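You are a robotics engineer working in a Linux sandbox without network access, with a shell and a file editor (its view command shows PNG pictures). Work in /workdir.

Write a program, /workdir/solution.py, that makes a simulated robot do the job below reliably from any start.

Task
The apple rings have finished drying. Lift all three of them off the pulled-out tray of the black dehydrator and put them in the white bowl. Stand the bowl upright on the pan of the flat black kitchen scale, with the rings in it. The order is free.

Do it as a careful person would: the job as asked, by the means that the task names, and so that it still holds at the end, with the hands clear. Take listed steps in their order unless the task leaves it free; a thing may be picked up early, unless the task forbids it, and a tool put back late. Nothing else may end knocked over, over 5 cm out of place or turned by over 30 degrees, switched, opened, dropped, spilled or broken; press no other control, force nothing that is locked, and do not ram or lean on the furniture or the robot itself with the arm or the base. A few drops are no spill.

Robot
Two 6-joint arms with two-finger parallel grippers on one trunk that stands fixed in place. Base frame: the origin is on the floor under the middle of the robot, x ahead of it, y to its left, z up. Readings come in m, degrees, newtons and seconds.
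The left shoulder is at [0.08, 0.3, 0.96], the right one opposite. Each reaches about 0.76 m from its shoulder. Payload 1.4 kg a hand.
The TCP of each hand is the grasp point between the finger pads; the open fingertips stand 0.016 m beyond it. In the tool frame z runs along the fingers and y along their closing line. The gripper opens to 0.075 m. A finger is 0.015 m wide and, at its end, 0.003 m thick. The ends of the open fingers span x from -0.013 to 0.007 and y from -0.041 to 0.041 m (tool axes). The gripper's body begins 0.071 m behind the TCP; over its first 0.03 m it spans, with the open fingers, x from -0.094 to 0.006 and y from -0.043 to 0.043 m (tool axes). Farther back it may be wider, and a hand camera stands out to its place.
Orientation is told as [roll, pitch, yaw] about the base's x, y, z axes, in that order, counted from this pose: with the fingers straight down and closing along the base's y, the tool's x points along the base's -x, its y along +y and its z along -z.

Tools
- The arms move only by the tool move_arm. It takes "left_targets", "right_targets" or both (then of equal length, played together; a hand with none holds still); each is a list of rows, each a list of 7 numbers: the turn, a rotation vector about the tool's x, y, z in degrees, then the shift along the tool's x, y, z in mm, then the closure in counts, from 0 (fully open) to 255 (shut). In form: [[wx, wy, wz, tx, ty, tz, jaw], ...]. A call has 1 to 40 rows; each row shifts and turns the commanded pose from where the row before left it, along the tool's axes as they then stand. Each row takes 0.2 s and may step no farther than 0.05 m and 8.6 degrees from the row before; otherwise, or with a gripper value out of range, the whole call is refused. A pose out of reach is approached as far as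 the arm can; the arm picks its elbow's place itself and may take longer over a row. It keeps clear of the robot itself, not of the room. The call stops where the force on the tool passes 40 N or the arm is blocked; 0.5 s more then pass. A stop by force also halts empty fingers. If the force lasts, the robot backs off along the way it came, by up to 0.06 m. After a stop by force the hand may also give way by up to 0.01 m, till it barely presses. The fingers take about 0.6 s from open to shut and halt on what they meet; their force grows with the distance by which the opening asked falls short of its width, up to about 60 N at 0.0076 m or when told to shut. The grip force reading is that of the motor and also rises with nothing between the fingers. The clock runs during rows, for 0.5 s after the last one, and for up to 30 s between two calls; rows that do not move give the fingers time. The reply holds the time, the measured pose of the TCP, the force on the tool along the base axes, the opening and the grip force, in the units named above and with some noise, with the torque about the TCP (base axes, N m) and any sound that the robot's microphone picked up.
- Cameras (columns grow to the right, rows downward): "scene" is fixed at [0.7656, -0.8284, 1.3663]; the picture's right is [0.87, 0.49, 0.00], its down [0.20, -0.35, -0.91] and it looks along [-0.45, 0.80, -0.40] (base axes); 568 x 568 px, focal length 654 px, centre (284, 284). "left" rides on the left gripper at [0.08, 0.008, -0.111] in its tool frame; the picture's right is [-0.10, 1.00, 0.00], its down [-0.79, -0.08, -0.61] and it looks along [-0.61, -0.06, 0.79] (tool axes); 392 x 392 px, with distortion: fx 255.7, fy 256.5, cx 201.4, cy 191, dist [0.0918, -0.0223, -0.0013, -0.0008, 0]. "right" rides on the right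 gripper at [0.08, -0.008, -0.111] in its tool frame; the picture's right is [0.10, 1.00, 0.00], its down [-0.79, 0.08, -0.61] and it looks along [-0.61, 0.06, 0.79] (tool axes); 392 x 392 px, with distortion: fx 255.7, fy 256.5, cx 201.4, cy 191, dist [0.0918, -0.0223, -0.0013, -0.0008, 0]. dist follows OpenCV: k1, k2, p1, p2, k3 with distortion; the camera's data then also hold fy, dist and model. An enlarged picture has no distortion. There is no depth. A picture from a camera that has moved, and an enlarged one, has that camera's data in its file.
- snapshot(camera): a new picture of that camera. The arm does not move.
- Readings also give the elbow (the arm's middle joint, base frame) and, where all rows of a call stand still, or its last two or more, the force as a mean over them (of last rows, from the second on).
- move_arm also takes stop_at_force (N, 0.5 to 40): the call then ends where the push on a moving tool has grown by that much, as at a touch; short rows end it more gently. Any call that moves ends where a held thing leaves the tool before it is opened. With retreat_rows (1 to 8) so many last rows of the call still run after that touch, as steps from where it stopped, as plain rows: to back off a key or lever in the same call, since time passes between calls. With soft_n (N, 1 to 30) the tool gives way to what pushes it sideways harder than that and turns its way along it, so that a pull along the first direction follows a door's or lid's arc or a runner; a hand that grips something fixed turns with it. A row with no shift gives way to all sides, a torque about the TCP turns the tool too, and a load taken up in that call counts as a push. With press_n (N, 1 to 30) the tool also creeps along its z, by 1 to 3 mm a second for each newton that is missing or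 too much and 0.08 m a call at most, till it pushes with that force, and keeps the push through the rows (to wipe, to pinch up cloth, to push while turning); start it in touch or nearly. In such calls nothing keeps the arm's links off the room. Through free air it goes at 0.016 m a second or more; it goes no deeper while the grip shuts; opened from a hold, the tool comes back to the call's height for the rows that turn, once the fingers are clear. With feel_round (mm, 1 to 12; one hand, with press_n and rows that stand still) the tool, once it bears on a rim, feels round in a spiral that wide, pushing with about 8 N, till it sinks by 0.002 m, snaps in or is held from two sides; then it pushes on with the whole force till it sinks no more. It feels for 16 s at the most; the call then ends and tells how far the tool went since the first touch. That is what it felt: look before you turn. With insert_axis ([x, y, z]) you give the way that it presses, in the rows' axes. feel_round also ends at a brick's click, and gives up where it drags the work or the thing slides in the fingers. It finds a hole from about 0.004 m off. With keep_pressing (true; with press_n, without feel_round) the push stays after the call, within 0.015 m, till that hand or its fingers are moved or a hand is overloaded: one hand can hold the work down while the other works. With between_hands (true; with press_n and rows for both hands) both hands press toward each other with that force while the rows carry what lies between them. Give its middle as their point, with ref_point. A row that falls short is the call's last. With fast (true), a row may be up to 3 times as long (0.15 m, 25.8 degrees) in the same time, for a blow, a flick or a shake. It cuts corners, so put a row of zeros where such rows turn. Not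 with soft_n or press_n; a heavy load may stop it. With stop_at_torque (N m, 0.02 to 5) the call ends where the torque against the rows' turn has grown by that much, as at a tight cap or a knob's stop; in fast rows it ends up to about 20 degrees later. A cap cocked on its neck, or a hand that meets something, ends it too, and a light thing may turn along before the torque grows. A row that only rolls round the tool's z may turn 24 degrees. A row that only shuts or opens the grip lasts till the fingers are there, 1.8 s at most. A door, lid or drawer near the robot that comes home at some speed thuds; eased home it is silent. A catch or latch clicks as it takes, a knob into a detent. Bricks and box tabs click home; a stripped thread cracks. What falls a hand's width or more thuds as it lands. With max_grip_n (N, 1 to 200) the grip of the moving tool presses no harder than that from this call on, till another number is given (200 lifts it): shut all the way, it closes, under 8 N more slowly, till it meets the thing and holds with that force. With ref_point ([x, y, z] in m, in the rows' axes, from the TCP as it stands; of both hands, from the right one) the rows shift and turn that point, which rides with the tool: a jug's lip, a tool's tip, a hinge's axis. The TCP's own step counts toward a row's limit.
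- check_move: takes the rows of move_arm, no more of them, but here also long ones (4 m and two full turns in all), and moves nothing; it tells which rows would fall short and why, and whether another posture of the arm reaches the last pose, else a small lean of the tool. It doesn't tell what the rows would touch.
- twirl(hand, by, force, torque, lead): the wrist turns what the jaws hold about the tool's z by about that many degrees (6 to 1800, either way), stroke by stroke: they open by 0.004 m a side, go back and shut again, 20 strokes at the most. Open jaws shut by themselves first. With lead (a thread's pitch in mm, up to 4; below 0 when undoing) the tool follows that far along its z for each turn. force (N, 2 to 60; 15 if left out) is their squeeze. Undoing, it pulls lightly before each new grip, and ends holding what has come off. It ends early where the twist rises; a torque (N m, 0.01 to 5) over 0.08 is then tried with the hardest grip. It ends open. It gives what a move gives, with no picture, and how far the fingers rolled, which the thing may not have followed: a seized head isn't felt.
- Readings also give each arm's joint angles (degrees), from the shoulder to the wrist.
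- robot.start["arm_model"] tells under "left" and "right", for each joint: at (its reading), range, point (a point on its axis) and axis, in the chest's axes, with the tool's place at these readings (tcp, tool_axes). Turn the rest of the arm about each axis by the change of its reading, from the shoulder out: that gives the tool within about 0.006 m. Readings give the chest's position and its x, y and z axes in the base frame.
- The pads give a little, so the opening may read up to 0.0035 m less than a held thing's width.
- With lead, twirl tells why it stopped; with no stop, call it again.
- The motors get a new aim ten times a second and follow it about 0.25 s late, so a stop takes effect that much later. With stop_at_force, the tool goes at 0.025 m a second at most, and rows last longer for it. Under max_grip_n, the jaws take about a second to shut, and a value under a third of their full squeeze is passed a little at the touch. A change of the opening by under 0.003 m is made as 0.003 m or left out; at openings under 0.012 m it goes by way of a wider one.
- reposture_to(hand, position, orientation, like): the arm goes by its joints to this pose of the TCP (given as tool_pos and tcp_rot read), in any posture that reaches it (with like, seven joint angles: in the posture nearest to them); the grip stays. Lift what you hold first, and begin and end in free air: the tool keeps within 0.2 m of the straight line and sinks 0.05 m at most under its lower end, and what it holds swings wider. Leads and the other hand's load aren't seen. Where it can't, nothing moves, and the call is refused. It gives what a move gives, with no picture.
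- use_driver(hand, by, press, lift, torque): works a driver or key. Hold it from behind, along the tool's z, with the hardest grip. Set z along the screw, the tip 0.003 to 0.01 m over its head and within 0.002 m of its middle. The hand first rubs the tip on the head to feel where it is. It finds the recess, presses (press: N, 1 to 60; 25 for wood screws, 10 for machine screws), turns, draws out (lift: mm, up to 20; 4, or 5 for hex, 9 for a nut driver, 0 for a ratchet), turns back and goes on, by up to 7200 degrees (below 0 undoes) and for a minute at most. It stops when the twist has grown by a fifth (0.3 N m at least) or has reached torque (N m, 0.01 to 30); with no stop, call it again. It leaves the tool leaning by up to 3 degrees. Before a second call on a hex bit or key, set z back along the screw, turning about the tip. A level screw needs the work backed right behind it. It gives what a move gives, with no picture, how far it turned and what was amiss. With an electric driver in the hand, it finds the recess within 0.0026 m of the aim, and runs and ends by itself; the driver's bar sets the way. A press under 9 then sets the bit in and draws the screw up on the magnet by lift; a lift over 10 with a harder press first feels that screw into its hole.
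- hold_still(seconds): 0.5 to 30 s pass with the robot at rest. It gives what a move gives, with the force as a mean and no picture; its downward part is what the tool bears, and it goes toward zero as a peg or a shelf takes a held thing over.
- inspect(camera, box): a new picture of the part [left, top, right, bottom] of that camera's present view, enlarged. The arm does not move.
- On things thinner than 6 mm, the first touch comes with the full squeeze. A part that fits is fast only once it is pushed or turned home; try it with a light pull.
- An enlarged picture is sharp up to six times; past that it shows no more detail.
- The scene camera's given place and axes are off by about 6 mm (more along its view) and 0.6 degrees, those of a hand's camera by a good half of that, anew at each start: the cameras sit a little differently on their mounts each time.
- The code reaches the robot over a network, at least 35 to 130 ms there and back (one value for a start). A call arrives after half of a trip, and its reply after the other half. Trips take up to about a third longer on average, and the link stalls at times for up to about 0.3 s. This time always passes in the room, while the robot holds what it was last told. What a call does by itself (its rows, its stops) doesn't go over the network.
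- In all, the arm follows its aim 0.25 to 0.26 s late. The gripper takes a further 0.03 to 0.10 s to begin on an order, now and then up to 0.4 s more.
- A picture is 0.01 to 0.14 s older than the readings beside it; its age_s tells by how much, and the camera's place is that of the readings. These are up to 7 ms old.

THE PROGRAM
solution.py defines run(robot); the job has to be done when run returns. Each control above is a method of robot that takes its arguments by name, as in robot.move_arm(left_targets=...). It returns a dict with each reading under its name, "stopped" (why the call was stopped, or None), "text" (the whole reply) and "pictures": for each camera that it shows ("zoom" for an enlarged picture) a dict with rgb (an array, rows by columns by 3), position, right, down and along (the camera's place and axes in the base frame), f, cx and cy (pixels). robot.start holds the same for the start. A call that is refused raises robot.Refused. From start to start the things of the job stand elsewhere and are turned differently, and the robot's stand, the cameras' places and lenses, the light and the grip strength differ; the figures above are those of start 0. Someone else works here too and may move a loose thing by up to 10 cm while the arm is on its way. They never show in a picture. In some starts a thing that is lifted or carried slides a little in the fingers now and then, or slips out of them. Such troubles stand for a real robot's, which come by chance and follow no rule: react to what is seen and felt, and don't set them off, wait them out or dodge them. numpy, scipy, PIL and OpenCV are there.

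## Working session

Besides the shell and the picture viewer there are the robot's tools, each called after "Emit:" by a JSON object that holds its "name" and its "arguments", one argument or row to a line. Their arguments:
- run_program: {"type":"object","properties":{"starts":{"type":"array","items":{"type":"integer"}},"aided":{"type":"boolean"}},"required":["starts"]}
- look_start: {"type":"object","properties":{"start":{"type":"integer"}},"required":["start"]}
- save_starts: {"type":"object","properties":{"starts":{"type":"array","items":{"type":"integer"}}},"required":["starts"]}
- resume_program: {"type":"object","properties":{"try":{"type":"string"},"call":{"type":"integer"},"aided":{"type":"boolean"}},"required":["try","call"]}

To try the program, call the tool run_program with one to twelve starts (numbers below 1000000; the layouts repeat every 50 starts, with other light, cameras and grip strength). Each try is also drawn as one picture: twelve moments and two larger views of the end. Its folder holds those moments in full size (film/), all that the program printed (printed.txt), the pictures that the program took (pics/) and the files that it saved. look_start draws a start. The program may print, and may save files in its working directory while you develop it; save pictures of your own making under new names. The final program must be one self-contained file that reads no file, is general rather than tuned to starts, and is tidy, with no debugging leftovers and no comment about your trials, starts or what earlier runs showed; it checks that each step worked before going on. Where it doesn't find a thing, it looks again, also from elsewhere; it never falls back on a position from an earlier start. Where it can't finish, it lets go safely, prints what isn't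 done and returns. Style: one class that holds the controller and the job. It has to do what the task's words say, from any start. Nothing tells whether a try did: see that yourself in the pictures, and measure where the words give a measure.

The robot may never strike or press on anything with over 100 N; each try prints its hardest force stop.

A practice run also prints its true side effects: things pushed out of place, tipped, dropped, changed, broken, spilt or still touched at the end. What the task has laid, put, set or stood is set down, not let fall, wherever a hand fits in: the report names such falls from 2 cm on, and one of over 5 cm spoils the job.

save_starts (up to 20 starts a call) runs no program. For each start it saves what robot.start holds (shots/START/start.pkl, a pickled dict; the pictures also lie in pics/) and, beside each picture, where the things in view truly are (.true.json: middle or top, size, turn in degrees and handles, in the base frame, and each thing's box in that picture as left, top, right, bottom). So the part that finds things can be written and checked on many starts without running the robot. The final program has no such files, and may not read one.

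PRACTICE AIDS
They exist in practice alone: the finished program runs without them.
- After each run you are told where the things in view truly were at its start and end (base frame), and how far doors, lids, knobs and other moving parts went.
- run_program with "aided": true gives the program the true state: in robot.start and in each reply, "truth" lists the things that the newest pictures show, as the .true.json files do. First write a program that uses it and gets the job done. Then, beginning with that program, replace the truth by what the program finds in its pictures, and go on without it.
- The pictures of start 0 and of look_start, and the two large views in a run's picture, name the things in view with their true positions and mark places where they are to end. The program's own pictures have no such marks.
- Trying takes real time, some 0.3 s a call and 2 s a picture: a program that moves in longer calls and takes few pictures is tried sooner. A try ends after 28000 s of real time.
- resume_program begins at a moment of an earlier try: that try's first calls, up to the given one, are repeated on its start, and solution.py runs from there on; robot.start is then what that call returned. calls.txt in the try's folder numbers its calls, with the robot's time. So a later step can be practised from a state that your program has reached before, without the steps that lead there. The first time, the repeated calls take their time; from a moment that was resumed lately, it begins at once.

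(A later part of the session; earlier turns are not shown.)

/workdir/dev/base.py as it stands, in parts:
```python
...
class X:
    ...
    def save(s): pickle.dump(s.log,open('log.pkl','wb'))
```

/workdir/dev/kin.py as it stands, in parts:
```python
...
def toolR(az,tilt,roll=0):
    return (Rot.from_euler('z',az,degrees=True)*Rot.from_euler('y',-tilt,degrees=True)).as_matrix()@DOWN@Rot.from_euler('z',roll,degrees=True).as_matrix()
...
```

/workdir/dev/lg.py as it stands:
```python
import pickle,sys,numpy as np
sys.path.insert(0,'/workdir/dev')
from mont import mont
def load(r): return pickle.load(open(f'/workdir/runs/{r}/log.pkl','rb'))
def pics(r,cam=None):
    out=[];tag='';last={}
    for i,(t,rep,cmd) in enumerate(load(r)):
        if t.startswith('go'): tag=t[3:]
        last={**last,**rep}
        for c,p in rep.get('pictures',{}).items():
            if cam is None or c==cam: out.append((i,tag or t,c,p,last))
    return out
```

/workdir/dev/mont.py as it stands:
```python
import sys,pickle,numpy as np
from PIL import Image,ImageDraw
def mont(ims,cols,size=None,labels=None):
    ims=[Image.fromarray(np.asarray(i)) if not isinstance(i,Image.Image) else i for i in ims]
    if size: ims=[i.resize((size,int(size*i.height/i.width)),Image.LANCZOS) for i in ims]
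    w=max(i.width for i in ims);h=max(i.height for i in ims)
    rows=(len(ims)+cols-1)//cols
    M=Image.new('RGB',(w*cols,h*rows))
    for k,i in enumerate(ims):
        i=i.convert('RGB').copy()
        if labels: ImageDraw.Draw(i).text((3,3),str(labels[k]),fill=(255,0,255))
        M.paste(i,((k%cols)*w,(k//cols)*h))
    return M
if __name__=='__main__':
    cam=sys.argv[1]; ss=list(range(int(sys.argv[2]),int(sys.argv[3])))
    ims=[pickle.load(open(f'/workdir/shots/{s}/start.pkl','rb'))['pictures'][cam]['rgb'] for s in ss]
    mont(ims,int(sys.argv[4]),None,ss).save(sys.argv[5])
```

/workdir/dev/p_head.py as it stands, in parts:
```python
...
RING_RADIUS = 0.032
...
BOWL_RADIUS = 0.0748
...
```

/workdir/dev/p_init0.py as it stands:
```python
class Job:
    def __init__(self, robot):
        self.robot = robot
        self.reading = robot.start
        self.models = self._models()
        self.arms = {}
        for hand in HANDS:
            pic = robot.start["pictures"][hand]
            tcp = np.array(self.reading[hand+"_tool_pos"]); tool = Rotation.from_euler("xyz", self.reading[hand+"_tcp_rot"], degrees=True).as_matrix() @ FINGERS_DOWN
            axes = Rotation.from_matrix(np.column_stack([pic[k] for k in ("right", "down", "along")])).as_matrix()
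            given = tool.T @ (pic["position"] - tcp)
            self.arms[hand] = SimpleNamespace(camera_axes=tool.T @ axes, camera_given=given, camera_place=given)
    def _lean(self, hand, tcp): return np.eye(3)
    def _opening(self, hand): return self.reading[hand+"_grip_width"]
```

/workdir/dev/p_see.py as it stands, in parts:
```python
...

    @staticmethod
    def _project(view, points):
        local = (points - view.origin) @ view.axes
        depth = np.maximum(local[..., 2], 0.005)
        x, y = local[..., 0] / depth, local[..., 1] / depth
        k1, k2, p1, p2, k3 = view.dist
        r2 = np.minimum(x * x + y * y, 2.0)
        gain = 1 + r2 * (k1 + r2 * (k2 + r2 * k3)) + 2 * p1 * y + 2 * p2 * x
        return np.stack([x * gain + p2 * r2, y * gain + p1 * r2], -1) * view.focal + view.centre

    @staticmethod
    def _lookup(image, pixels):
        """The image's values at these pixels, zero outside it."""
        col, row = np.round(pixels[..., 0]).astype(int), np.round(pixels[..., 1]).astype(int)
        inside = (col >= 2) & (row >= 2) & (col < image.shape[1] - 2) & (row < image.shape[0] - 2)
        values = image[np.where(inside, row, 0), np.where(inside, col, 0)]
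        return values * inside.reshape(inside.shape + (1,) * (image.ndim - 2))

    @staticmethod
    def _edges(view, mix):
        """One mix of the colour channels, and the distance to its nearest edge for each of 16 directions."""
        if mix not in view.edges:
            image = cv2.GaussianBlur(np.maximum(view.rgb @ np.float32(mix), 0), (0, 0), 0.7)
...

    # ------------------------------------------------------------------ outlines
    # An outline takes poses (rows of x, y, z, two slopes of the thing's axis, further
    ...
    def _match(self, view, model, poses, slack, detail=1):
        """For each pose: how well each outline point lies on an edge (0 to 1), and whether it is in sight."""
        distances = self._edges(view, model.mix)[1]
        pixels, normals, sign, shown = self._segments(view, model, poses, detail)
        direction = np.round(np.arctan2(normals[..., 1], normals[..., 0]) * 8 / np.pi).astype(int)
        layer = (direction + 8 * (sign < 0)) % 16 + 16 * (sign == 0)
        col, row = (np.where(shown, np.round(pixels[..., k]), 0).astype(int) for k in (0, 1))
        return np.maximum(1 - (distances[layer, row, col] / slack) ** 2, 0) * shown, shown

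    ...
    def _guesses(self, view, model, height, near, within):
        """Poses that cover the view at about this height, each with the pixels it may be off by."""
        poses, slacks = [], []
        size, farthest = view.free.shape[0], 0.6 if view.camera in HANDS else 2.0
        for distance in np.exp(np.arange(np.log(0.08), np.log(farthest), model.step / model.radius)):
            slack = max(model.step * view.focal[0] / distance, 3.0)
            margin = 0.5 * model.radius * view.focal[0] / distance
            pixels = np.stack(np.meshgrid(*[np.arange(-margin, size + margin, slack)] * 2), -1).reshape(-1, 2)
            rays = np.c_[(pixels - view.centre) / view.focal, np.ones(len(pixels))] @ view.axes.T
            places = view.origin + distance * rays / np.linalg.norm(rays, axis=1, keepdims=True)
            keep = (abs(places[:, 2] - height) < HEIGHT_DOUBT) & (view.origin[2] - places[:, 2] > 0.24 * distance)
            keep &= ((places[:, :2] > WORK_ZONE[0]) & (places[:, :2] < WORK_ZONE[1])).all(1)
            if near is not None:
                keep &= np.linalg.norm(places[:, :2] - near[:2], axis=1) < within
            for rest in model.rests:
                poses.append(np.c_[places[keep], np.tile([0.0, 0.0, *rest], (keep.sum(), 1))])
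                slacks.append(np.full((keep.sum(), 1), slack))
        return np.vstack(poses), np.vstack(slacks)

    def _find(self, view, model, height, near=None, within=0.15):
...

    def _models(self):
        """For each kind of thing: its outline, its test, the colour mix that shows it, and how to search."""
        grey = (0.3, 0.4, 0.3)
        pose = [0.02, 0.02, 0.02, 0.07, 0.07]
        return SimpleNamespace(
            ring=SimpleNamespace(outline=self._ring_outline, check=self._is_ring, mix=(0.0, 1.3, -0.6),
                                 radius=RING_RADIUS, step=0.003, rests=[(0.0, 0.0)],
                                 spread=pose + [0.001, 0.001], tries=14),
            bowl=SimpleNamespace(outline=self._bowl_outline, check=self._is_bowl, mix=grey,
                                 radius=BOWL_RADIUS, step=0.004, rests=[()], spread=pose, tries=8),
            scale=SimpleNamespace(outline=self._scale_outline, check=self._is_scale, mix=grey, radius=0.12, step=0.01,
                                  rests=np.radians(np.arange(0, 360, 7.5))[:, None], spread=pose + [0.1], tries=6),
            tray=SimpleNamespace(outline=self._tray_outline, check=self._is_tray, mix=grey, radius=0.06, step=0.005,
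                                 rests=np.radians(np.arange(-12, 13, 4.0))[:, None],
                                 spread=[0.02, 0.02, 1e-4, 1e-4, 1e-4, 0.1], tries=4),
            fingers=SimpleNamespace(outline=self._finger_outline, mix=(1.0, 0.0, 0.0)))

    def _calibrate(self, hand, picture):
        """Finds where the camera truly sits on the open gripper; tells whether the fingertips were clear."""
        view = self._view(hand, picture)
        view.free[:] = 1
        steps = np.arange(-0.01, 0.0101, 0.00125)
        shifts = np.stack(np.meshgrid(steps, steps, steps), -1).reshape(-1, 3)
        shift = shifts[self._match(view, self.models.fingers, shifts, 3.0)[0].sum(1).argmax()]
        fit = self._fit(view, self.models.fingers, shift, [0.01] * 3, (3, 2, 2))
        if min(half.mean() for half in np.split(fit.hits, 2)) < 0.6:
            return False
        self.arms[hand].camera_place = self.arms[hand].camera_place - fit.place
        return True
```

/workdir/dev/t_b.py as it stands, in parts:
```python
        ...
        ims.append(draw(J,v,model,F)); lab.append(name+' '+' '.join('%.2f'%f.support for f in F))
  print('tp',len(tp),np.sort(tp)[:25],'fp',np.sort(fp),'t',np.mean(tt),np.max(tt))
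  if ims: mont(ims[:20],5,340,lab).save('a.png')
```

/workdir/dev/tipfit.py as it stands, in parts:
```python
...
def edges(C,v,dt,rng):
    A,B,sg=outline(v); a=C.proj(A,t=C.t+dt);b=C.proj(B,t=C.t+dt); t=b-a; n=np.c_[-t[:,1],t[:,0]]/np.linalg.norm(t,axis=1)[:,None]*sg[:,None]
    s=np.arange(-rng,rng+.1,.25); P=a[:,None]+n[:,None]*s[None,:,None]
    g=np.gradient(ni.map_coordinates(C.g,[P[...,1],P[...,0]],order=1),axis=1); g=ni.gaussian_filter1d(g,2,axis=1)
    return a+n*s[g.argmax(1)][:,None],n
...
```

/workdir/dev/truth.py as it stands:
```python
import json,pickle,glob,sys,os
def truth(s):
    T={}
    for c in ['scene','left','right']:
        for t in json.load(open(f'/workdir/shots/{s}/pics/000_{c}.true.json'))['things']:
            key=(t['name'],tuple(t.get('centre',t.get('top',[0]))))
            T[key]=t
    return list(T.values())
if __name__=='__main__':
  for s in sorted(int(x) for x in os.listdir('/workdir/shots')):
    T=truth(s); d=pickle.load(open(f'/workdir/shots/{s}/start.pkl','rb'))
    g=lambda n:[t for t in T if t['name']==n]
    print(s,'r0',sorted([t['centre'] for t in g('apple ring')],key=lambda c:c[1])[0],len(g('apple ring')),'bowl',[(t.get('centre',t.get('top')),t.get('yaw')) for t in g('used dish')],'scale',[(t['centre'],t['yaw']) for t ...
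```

View /workdir/dev/a.png

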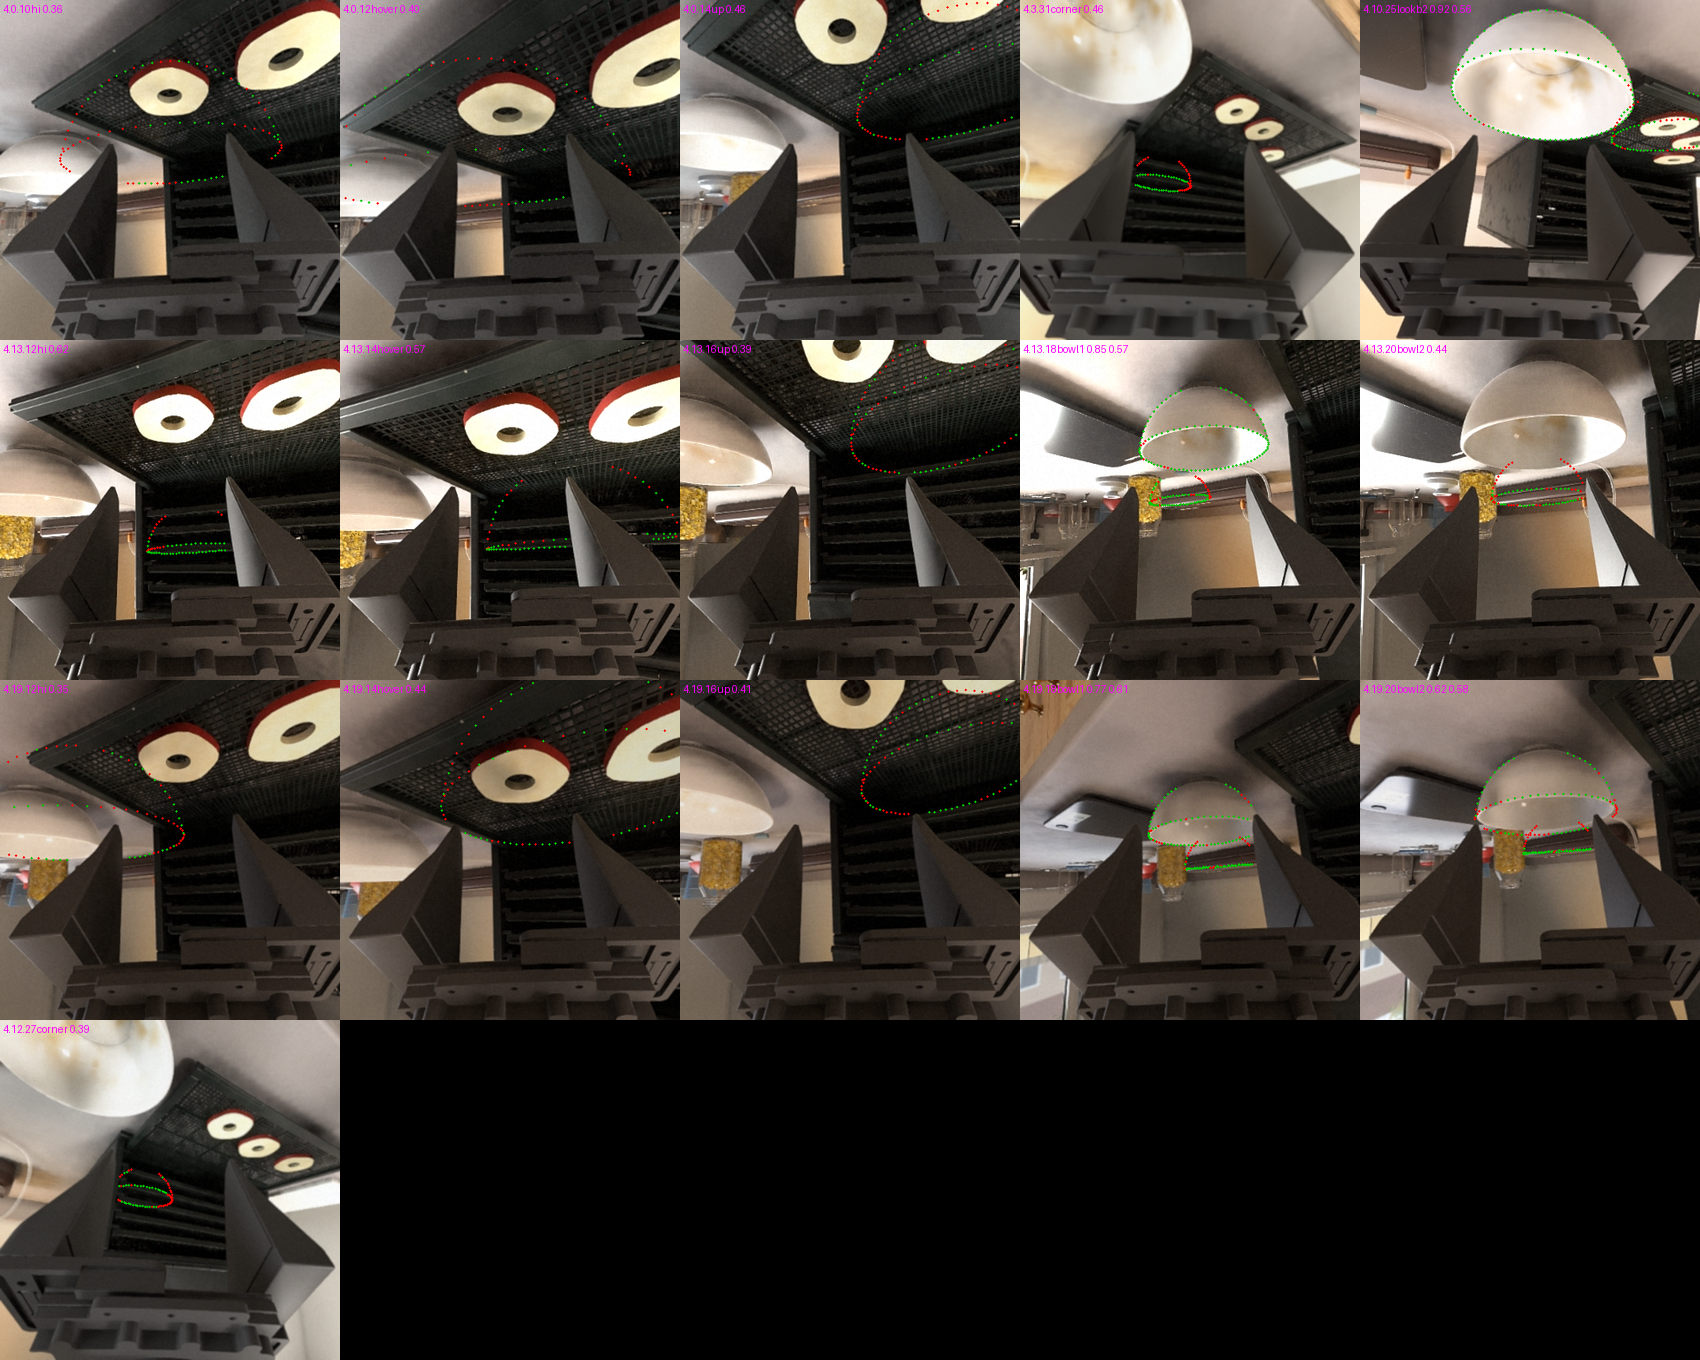

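```bash
cd /workdir/dev && python3 - <<'E'
s=open('p_see.py').read()
a=s.index('    @staticmethod\n    def _edges'); b=s.index('    # ------------------------------------------------------------------ outlines')
s=s[:a]+'''    @staticmethod
    def _edges(view, model):
        """The model's mix of colours, and the distance to its nearest edge for each of 16 directions.

        The first 16 maps tell light-to-dark from dark-to-light, the last 16 do not.
        """
        if model.outline not in view.edges:
            image = cv2.GaussianBlur(np.maximum(view.rgb @ np.float32(model.mix), 0), (0, 0), 0.7)
            soft = cv2.GaussianBlur(np.sqrt(image + 10), (0, 0), 0.8) * 100
            gx, gy = cv2.Sobel(soft, cv2.CV_32F, 1, 0), cv2.Sobel(soft, cv2.CV_32F, 0, 1)
            found = cv2.Canny(gx.astype(np.int16), gy.astype(np.int16), 35, 70, L2gradient=True) > 0
            if model.pale:
                pale = cv2.erode(view.rgb.min(2), np.ones((7, 7), np.uint8)) > 50
                found &= cv2.dilate(np.uint8(pale), np.ones((13, 13), np.uint8)) > 0
            angle = np.arctan2(gy, gx)
            maps = [cv2.distanceTransform(np.uint8(~(found & (np.cos(angle - k * np.pi / 8) > 0.93))), cv2.DIST_L2, 3)
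                    for k in range(16)]
            maps += [np.minimum(maps[k], maps[k - 8]) for k in range(16)]
            view.edges[model.outline] = image, np.minimum(maps, 1000)
        return view.edges[model.outline]

'''+s[b:]
s=s.replace("self._edges(view, model.mix)","self._edges(view, model)")
s=s.replace('''            for rest in model.rests:
                poses.append(np.c_[places[keep], np.tile([0.0, 0.0, *rest], (keep.sum(), 1))])
                slacks.append(np.full((keep.sum(), 1), slack))
''','''            for rest in model.rests:
                for slope in model.slopes:
                    poses.append(np.c_[places[keep], np.tile([*(slope * view.axes[:2, 2]), *rest], (keep.sum(), 1))])
                    slacks.append(np.full((keep.sum(), 1), slack))
''')
a=s.index('    def _models'); b=s.index('    def _calibrate')
s=s[:a]+'''    def _models(self):
        """For each kind of thing: its outline, its test, and how to search for it."""
        def model(outline, check=None, **special):
            usual = dict(mix=(0.3, 0.4, 0.3), pale=False, rests=[()], slopes=[0.0], tries=8)
            return SimpleNamespace(outline=outline, check=check, **{**usual, **special})

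        spread = [0.02, 0.02, 0.02, 0.07, 0.07]
        return SimpleNamespace(
            ring=model(self._ring_outline, self._is_ring, radius=RING_RADIUS, step=0.003, mix=(0.0, 1.3, -0.6),
                       rests=[(0.0, 0.0)], spread=spread + [0.001, 0.001], tries=14),
            bowl=model(self._bowl_outline, self._is_bowl, radius=BOWL_RADIUS, step=0.004, pale=True,
                       slopes=[-0.06, 0.0, 0.06], spread=spread),
            scale=model(self._scale_outline, self._is_scale, radius=0.12, step=0.01,
                        rests=np.radians(np.arange(0, 360, 7.5))[:, None], spread=spread + [0.1]),
            tray=model(self._tray_outline, self._is_tray, radius=0.06, step=0.005,
                       rests=np.radians(np.arange(-12, 13, 4.0))[:, None], spread=[0.02, 0.02, 1e-4, 1e-4, 1e-4, 0.1]),
            fingers=model(self._finger_outline, mix=(1.0, 0.0, 0.0)))

'''+s[b:]
s=s.replace("(view.origin[2] - places[:, 2] > 0.24 * distance)","(view.origin[2] - places[:, 2] > 0.27 * distance)")
open('p_see.py','w').write(s)
E
cat p_head.py p_init0.py p_see.py > see.py
sed -i "s/'fp',np.sort(fp)/'fp',np.sort(fp).round(2)/; s/np.sort(tp)\[:25\]/np.sort(tp)[:15].round(2)/" t_b.py
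(python3 t_b.py bowl scene > /tmp/o1 & python3 t_b.py bowl hand > /tmp/o2; wait) ; cat /tmp/o1 /tmp/o2
```

```text
S7 exp 1 6(0.75) 371(0.57)
tp 40 [0.7  0.72 0.73 0.75 0.75 0.76 0.77 0.77 0.78 0.79 0.79 0.79 0.8  0.8
 0.8 ] fp [0.57] t 1.2330289006233215 1.4671306610107422
4.0.10hi exp 1 
4.0.12hover exp 1 
4.0.14up exp 1 
4.3.31corner exp 1 
4.13.12hi exp 1 
4.13.14hover exp 1 
4.19.12hi exp 1 
4.19.14hover exp 1 
4.12.12hi exp 0 40(0.64)
6.12.25down exp 1 
tp 43 [0.56 0.61 0.61 0.62 0.65 0.65 0.66 0.67 0.67 0.68 0.69 0.69 0.69 0.71
 0.71] fp [0.64] t 1.2771730350725579 1.8378040790557861
```

```bash
cd /workdir/dev && (python3 t_b.py ring scene > /tmp/o1 & python3 t_b.py scale scene > /tmp/o3; wait; python3 t_b.py ring hand > /tmp/o2 & sleep 20; python3 t_b.py scale hand > /tmp/o4; wait) ; for i in 1 2 3 4; do echo == $i; cat /tmp/o$i | cut -c1-200; done
```

```text
== 1
S6 exp 3 8(0.95) 8(0.93)
S8 exp 3 18(0.94) 17(0.93)
S19 exp 3 24(0.96) 26(0.90)
S28 exp 3 8(0.95) 9(0.95)
S38 exp 3 10(0.98) 10(0.79)
tp 115 [0.64 0.67 0.78 0.79 0.8  0.81 0.85 0.85 0.88 0.88 0.89 0.9  0.91 0.91
 0.91] fp [] t 0.30201053619384766 0.422687292098999
== 2
4.0.12hover exp 2 3(0.95)
4.0.14up exp 1 
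4.3.10hover exp 2 2(0.96)
4.3.18hover exp 2 9(0.63)
4.3.20up exp 1 
4.10.16up exp 1 
4.10.23lookb exp 3 21(0.96) 20(0.94)
4.10.25lookb2 exp 2 20(0.94)
4.13.6look exp 3 19(0.97) 17(0.97)
4.13.8hi exp 2 13(0.96)
4.13.10hover exp 2 
4.13.12hi exp 2 
4.13.14hover exp 2 6(0.97)
4.13.16up exp 1 
4.13.23lookb exp 2 20(0.94)
4.13.27corner exp 3 32(0.95) 37(0.94) 26(0.91)
4.19.10hover exp 2 8(0.96)
4.19.12hi exp 2 7(0.80)
4.19.14hover exp 2 7(0.95)
4.19.16up exp 1 
4.12.10hover exp 2 7(0.96)
4.12.14hover exp 2 
4.12.16up exp 1 
4.12.25lookb2 exp 2 15(0.97)
tp 89 [0.61 0.62 0.63 0.64 0.65 0.67 0.68 0.7  0.8  0.89 0.91 0.91 0.93 0.93
 0.93] fp [0.94] t 0.25875166449883974 0.31363654136657715
== 3
S3 exp 1 
S9 exp 1 
S11 exp 1 
S13 exp 1 
S15 exp 1 
S31 exp 1 
S35 exp 1 
S39 exp 1 
tp 32 [0.7  0.72 0.74 0.76 0.78 0.78 0.78 0.79 0.79 0.79 0.79 0.79 0.8  0.81
 0.81] fp [] t 2.249323672056198 2.823310375213623
== 4
4.0.16bowl1 exp 1 
4.0.18bowl2 exp 1 
4.0.21lookb exp 1 
4.0.27scale exp 1 
4.0.29scale2 exp 1 
4.3.22bowl1 exp 1 
4.3.24bowl2 exp 1 
4.3.27lookb exp 1 
4.3.33scale exp 1 
4.10.18bowl1 exp 1 
4.10.20bowl2 exp 1 
4.10.23lookb exp 1 
4.10.29scale exp 1 
4.10.31scale2 exp 1 
4.13.18bowl1 exp 1 
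4.13.20bowl2 exp 1 
4.13.23lookb exp 1 
4.13.31scale2 exp 1 
4.19.20bowl2 exp 1 
4.19.23lookb exp 1 
4.19.29scale exp 1 
4.19.31scale2 exp 1 
4.12.18bowl1 exp 1 
4.12.20bowl2 exp 1 
4.12.23lookb exp 1 
4.12.25lookb2 exp 0 100(0.59)
4.12.29scale exp 1 
6.12.19carry exp 1 
6.12.25down exp 1 
6.12.28out exp 1 
tp 3 [0.63 0.7  0.89] fp [0.59] t 2.2745040330019863 3.623297929763794
```

```bash
cd /workdir/dev && sed -i 's/rests=\[(0.0, 0.0)\], spread=spread + \[0.001, 0.001\], tries=14)/rests=[(0.0, 0.0)], slopes=[-0.06, 0.0, 0.06], spread=spread + [0.001, 0.001], tries=14)/' p_see.py && cat p_head.py p_init0.py p_see.py > see.py && python3 t_b.py ring hand | cut -c1-200
```

```text
4.0.12hover exp 2 3(0.95)
4.0.14up exp 1 
4.3.10hover exp 2 2(0.96)
4.3.18hover exp 2 
4.3.20up exp 1 
4.10.16up exp 1 
4.10.23lookb exp 3 21(0.97) 20(0.95)
4.10.25lookb2 exp 2 20(0.94)
4.13.6look exp 3 17(0.97) 19(0.97)
4.13.8hi exp 2 13(0.96)
4.13.10hover exp 2 10(0.64)
4.13.14hover exp 2 6(0.95)
4.13.16up exp 1 
4.13.23lookb exp 2 20(0.94)
4.13.27corner exp 3 37(0.95) 32(0.94) 26(0.91)
4.19.8hi exp 2 5(0.96)
4.19.10hover exp 2 8(0.96)
4.19.14hover exp 2 7(0.95)
4.19.16up exp 1 
4.12.16up exp 1 
tp 95 [0.61 0.62 0.64 0.66 0.77 0.88 0.89 0.91 0.93 0.93 0.93 0.93 0.93 0.94
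 0.94] fp [0.95] t 0.45698865736373745 0.72871994972229
```

View /workdir/dev/a.png

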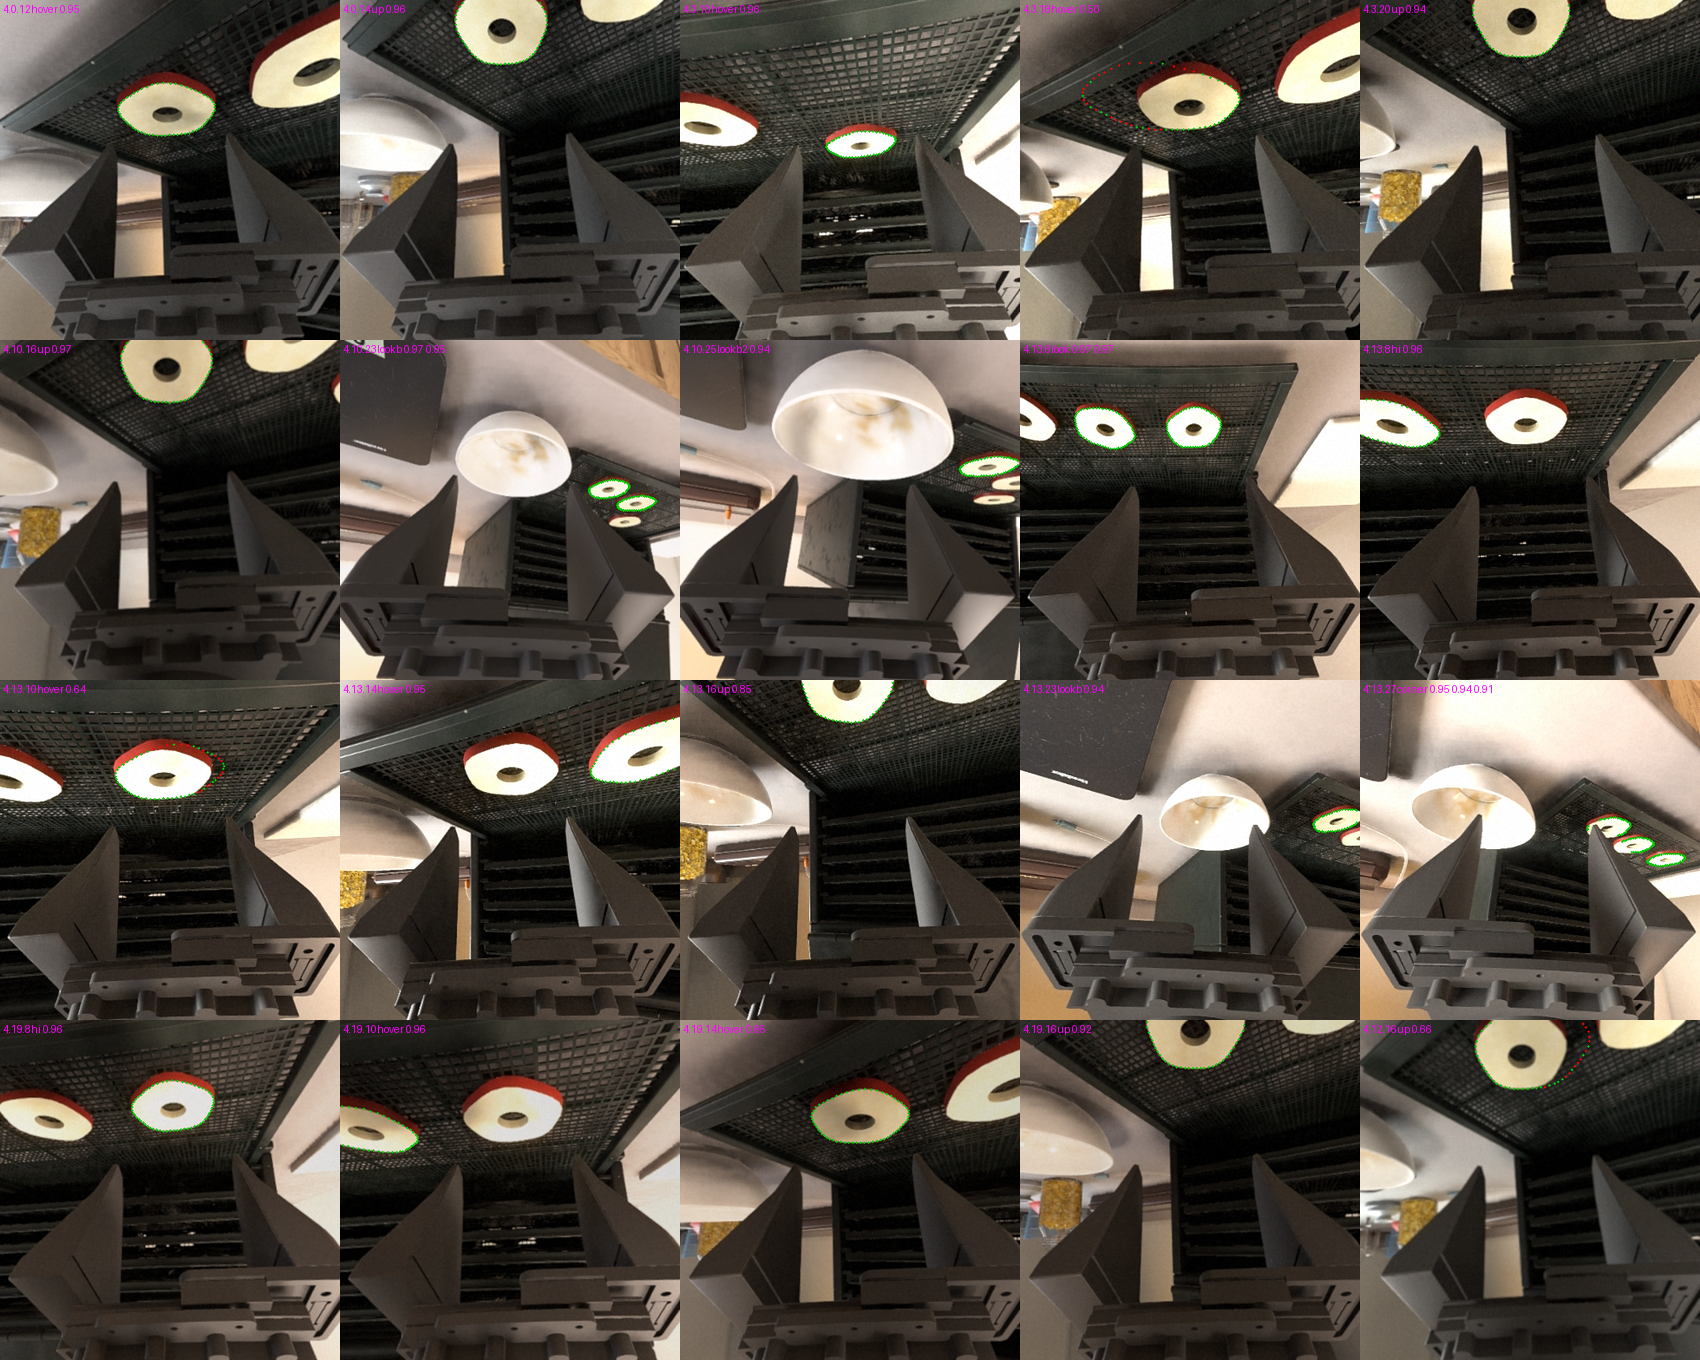

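```bash
cd /workdir/dev && python3 - <<'E'
s=open('p_see.py').read()
s=s.replace('''                pale = cv2.erode(view.rgb.min(2), np.ones((7, 7), np.uint8)) > 50
                found &= cv2.dilate(np.uint8(pale), np.ones((13, 13), np.uint8)) > 0
''','''                width, level = model.pale
                pale = cv2.erode(view.rgb[..., 1], np.ones((width, width), np.uint8)) > level
                found &= cv2.dilate(np.uint8(pale), np.ones((width + 6, width + 6), np.uint8)) > 0
''')
s=s.replace("pale=False","pale=None").replace("pale=True","pale=(7, 55)")
s=s.replace('''rests=[(0.0, 0.0)], slopes=[-0.06, 0.0, 0.06], spread=spread + [0.001, 0.001], tries=14)''','''pale=(3, 85), rests=[(0.0, 0.0)], slopes=[-0.06, 0.0, 0.06], spread=spread + [0.001, 0.001],
                       tries=14)''')
open('p_see.py','w').write(s)
E
cat p_head.py p_init0.py p_see.py > see.py && (python3 t_b.py ring scene > /tmp/o1 & python3 t_b.py ring hand | cut -c1-200; wait; cat /tmp/o1); grep -c . /dev/null; python3 - <<'E'
import sys; sys.path.insert(0,'/workdir/dev')
from truth import truth
import numpy as np
o=[]
for s in range(40):
    T=truth(s); b=[t['centre'] for t in T if t['name']=='used dish' and 'centre' in t][0]; r=sorted([t['centre'] for t in T if t['name']=='apple ring'],key=lambda c:c[1])[0]
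    o.append((round(float(np.hypot(b[0]-.06,b[1]-.3)),3),round(float(np.hypot(b[0]-.06,b[1]+.3)),3),s,r[0],r[1]))
for x in sorted(o): print(*x,end=' | ')
E
```

```text
4.0.14up exp 1 
4.3.20up exp 1 
4.10.16up exp 1 
4.10.25lookb2 exp 2 20(0.94)
4.13.6look exp 3 17(0.97) 19(0.97)
4.13.10hover exp 2 9(0.98)
4.13.16up exp 1 
4.13.23lookb exp 2 20(0.94)
4.13.27corner exp 3 37(0.95) 32(0.94) 26(0.91)
4.19.16up exp 1 
4.12.16up exp 1 
tp 105 [0.87 0.88 0.89 0.89 0.9  0.91 0.91 0.92 0.93 0.93 0.93 0.93 0.94 0.94
 0.94] fp [0.95] t 0.4555673165754838 0.7133278846740723
S6 exp 3 8(0.95) 9(0.94)
S8 exp 3 17(0.94) 18(0.94)
S19 exp 3 24(0.96) 26(0.95)
S28 exp 3 8(0.97) 9(0.95)
S38 exp 3 10(0.98) 10(0.79)
tp 115 [0.66 0.67 0.78 0.79 0.81 0.83 0.88 0.89 0.91 0.91 0.91 0.92 0.92 0.92
 0.92] fp [] t 0.4492252945899963 0.6043484210968018
0
0.519 0.47 16 0.525 0.16 | 0.545 0.5 17 0.575 0.16 | 0.56 0.448 36 0.525 0.11 | 0.566 0.457 26 0.525 0.11 | 0.573 0.46 1 0.525 0.11 | 0.575 0.397 32 0.475 0.06 | 0.577 0.526 15 0.475 0.16 | 0.581 0.399 21 0.475 0.06 | 0.581 0.466 3 0.525 0.11 | 0.582 0.528 18 0.575 0.16 | 0.582 0.529 27 0.525 0.16 | 0.584 0.399 8 0.475 0.06 | 0.588 0.47 25 0.575 0.11 | 0.59 0.546 20 0.525 0.16 | 0.592 0.417 24 0.475 0.06 | 0.598 0.42 23 0.475 0.06 | 0.598 0.49 6 0.525 0.11 | 0.602 0.551 30 0.525 0.16 | 0.609 0.496 34 0.525 0.11 | 0.61 0.447 7 0.525 0.06 | 0.61 0.508 33 0.525 0.11 | 0.614 0.518 37 0.525 0.11 | 0.616 0.453 29 0.575 0.06 | 0.616 0.509 2 0.525 0.11 | 0.618 0.505 5 0.525 0.11 | 0.62 0.512 31 0.525 0.11 | 0.62 0.522 39 0.525 0.11 | 0.621 0.452 12 0.525 0.06 | 0.629 0.469 0 0.475 0.06 | 0.631 0.487 28 0.525 0.06 | 0.634 0.468 11 0.475 0.06 | 0.634 0.531 9 0.575 0.11 | 0.641 0.491 35 0.525 0.06 | 0.644 0.488 4 0.525 0.06 | 0.646 0.483 14 0.525 0.06 | 0.654 0.618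 13 0.575 0.16 | 0.655 0.551 38 0.575 0.11 | 0.656 0.51 10 0.575 0.06 | 0.678 0.534 22 0.525 0.06 | 0.692 0.554 19 0.575 0.06 | 
```

```bash
cd /workdir/dev && cat > /tmp/m.py <<'E'
import sys; sys.path.insert(0,'/workdir/dev')
from lg import *
P=[p for p in pics('006_start12') if p[2]=='right'][1:]
mont([p[3]['rgb'] for p in P],5,330,[f'{p[0]} {p[1]} {p[2]}' for p in P]).save('a.png')
import json
st=load('006_start12')[0][1]
print(json.dumps(st['arm_model']['right']))
E
python3 /tmp/m.py; sed -n 1,60p /workdir/runs/006_start12/printed.txt | cut -c1-260 | tail -18
```

```text
{"at": [-0.1, 8.1, 0.0, 118.41, 54.14, 89.67, -0.18], "range": [[-148.0, 173.0], [-88.0, 118.0], [0.0, 0.0], [2.0, 175.0], [-88.0, 88.0], [2.0, 178.0], [-118.0, 118.0]], "point": [[0.06, -0.3, -0.0409], [0.08, -0.3, 0.0], [0.08, -0.3, 0.0], [0.1172, -0.3001, 0.2614], [0.3498, -0.3005, 0.1639], [0.3885, -0.3006, 0.0894], [0.3486, -0.3003, 0.0546]], "axis": [[0.0, 0.0, 1.0], [0.0018, 1.0, 0.0], [0.0, 0.0, 0.0], [0.0018, 1.0, 0.0], [0.0018, 1.0, 0.0], [-0.9999, 0.0018, 0.0113], [-0.0113, 0.0059, -0.9999]], "slides": [false, false, false, false, false, false, false], "tcp": [0.3031, -0.2996, -0.0759], "tool_axes": [[-0.9999, -0.0014, 0.0113], [-0.0013, 1.0, 0.0059], [-0.0113, 0.0059, -0.9999]]}
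right hand would fall short: row 1 (row 1: joint 4 at its end (1 is at the shoulder); short by 0.27 m and 0.0 degrees; no clear posture reaches the last pose from here)
6 top right t 4.3 cmd [ 0.4  -0.2   1.08] err [-11.2  -7.9  -5. ] rot [0.29 1.2  0.07] F [1.9, 0.1, 2.5] M [0.02, 0.12, 0.05] w 0.0749 0.0 None []
8 pre right t 7.1 cmd [ 0.4006 -0.1812  1.0224] err [-8.7886 -8.4471 -7.0816] rot [-0.44  1.54  0.57] F [4.3, 1.0, 2.5] M [-0.05, 0.07, 0.02] w 0.0509 0.0 None []
10 in right t 8.9 cmd [ 0.42   -0.1744  0.966 ] err [ -9.8641 -10.0081  -2.2   ] rot [-0.1   0.6   0.26] F [-1.7, -0.2, 1.4] M [-0.05, 0.09, 0.04] w 0.0509 0.0 None []
12 shut right t 12.7 cmd [ 0.42   -0.1744  0.966 ] err [-5.6641 -7.7081 -1.3   ] rot [ 0.73 -0.27  0.06] F [0.3, 0.9, 1.3] M [-0.08, -0.05, -0.01] w 0.0041 27.7 None []
14 lift right t 14.7 cmd [ 0.42   -0.1744  1.001 ] err [-23.3641 -13.2081 -20.9   ] rot [-1.17  4.89 -0.21] F [-4.7, -0.6, -5.2] M [-0.03, 0.21, 0.0] w 0.0041 28.1 None []
{0: {'name': 'used dish', 'centre': [0.464, -0.171, 0.952], 'size': [0.15, 0.148, 0.068], 'yaw': -14.0, 'tilt': 1, 'foot_top_z': [0.917, 0.988]}}
18 carry right t 18.3 cmd [ 0.4771 -0.3256  1.001 ] err [-18.5338  -5.0565 -13.4   ] rot [0.56 2.97 0.93] F [-5.2, 2.1, -2.9] M [0.07, 0.09, 0.04] w 0.0038 27.1 None []
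{0: {'name': 'used dish', 'centre': [0.528, -0.339, 0.964], 'size': [0.15, 0.148, 0.068], 'yaw': -34.0, 'tilt': 3, 'foot_top_z': [0.925, 1.002]}}
20 down right t 19.7 cmd [ 0.4771 -0.3256  0.996 ] err [-18.3338  -5.0565  -8.6   ] rot [0.46 2.98 0.93] F [-0.4, 0.4, 2.5] M [-0.02, 0.19, 0.07] w 0.0038 27.2 None []
21 down right t 21.0 cmd [ 0.4771 -0.3256  0.991 ] err [-15.2338  -5.9565  -4.9   ] rot [0.32 2.19 0.72] F [1.8, 0.2, 4.3] M [-0.11, 0.12, 0.05] w 0.0038 26.7 None []
22 down right t 22.4 cmd [ 0.4771 -0.3256  0.986 ] err [-13.2338  -6.4565  -1.1   ] rot [0.17 1.29 0.62] F [1.0, -0.8, 4.7] M [-0.17, 0.09, -0.01] w 0.0038 27.1 None []
23 down right t 23.7 cmd [ 0.4771 -0.3256  0.981 ] err [-9.2338 -7.3565  2.6   ] rot [0.01 0.1  0.62] F [1.3, 0.2, 6.2] M [-0.18, 0.09, 0.0] w 0.0038 27.3 None []
24 down right t 25.2 cmd [ 0.4771 -0.3256  0.976 ] err [-7.6338 -7.9565  6.8   ] rot [-0.04 -0.7   0.52] F [0.8, 0.2, 6.4] M [-0.11, 0.05, -0.04] w 0.0038 26.9 None []
{0: {'name': 'used dish', 'centre': [0.541, -0.342, 0.966], 'size': [0.15, 0.148, 0.068], 'yaw': -34.0, 'tilt': 6, 'foot_top_z': [0.92, 1.011]}}
26 open right t 26.8 cmd [ 0.4771 -0.3256  0.976 ] err [-6.0338 -7.8565  3.9   ] rot [-0.07 -1.3   0.52] F [0.3, 0.5, 2.6] M [0.04, -0.04, 0.06] w 0.0398 0.1 None []
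27 out right t 28.3 cmd [ 0.4567 -0.3244  1.0324] err [ -9.8512  -6.7157 -13.9816] rot [0.6  1.57 0.12] F [0.7, -0.2, -1.6] M [0.07, -0.1, -0.01] w 0.0398 0.1 None []
29 top right t 31.7 cmd [ 0.36 -0.3   1.08] err [-6.3 -9.5 -7.7] rot [ 0.39  1.3  -0.2 ] F [3.9, -1.6, 1.9] M [0.03, 0.01, -0.04] w 0.0749 0.0 None []
```

View /workdir/dev/a.png

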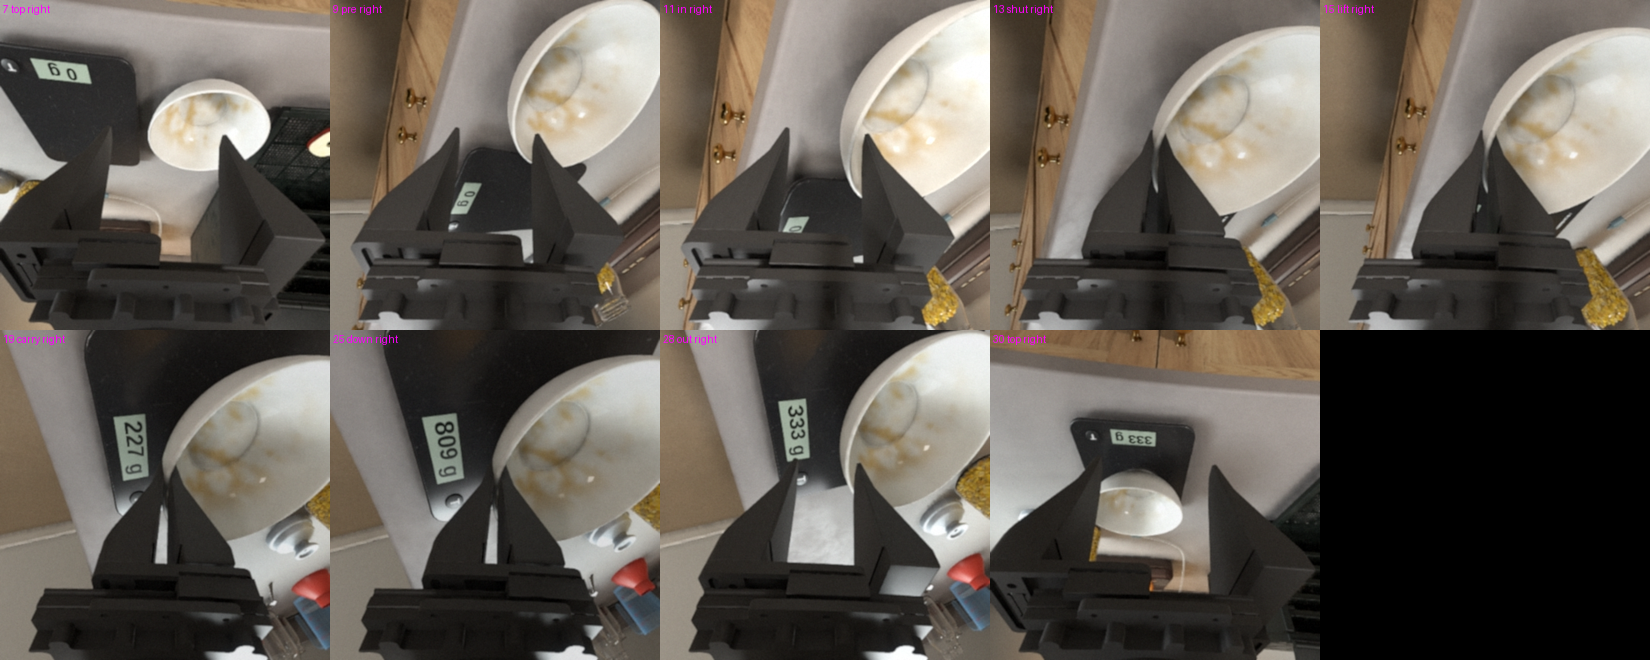

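```bash
cd /workdir/dev && cat > /tmp/c.py <<'E'
import numpy as np,sys
sys.path.insert(0,'/workdir/dev')
from kin import toolR
# finger flank points: +x face, outer side
t=np.linspace(0.016,-0.1,200)
yo=np.interp(-t,[-0.016,0.008,0.055,0.1],[0.003,0.0067,0.0245,0.0275])
for tilt in (35,40,43,46,49,52):
    R=toolR(0,tilt); out=[]
    for rad in (0,.005,.01,.015):
      for h in (.022,.026):
        tip=np.array([rad,0,h]); tcp=tip-R@[.004,0,.016]
        P=tcp+np.c_[0*t+.007,yo+.036,t]@R.T
        d=np.linalg.norm(P-[0,0,.072],axis=1); below=P[:,2]<.068
        c1=(.0708-d[below]).min(); rr=np.hypot(P[:,0],P[:,1]); c2=np.hypot(np.maximum(abs(rr-.0728)-.002,0),P[:,2]-.068)[~below].min()
        out.append('%d/%d:%.1f'%(rad*1000,h*1000,min(c1,c2)*1000))
    print(tilt,*out)
E
python3 /tmp/c.py
```

```text
35 0/22:3.6 0/26:6.1 5/22:5.7 5/26:8.1 10/22:5.6 10/26:8.7 15/22:4.8 15/26:7.9
40 0/22:-0.5 0/26:2.3 5/22:1.7 5/26:4.4 10/22:3.7 10/26:6.3 15/22:4.6 15/26:7.7
43 0/22:-4.1 0/26:-0.3 5/22:-1.0 5/26:1.9 10/22:1.2 10/26:3.9 15/22:3.1 15/26:5.7
46 0/22:-8.2 0/26:-4.2 5/22:-5.0 5/26:-1.1 10/22:-2.0 10/26:1.3 15/22:0.4 15/26:3.2
49 0/22:-12.8 0/26:-8.3 5/22:-9.5 5/26:-5.1 10/22:-6.3 10/26:-2.1 15/22:-3.3 15/26:0.4
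52 0/22:-17.3 0/26:-13.4 5/22:-13.7 5/26:-10.0 10/22:-10.4 10/26:-6.8 15/22:-7.2 15/26:-3.8
```

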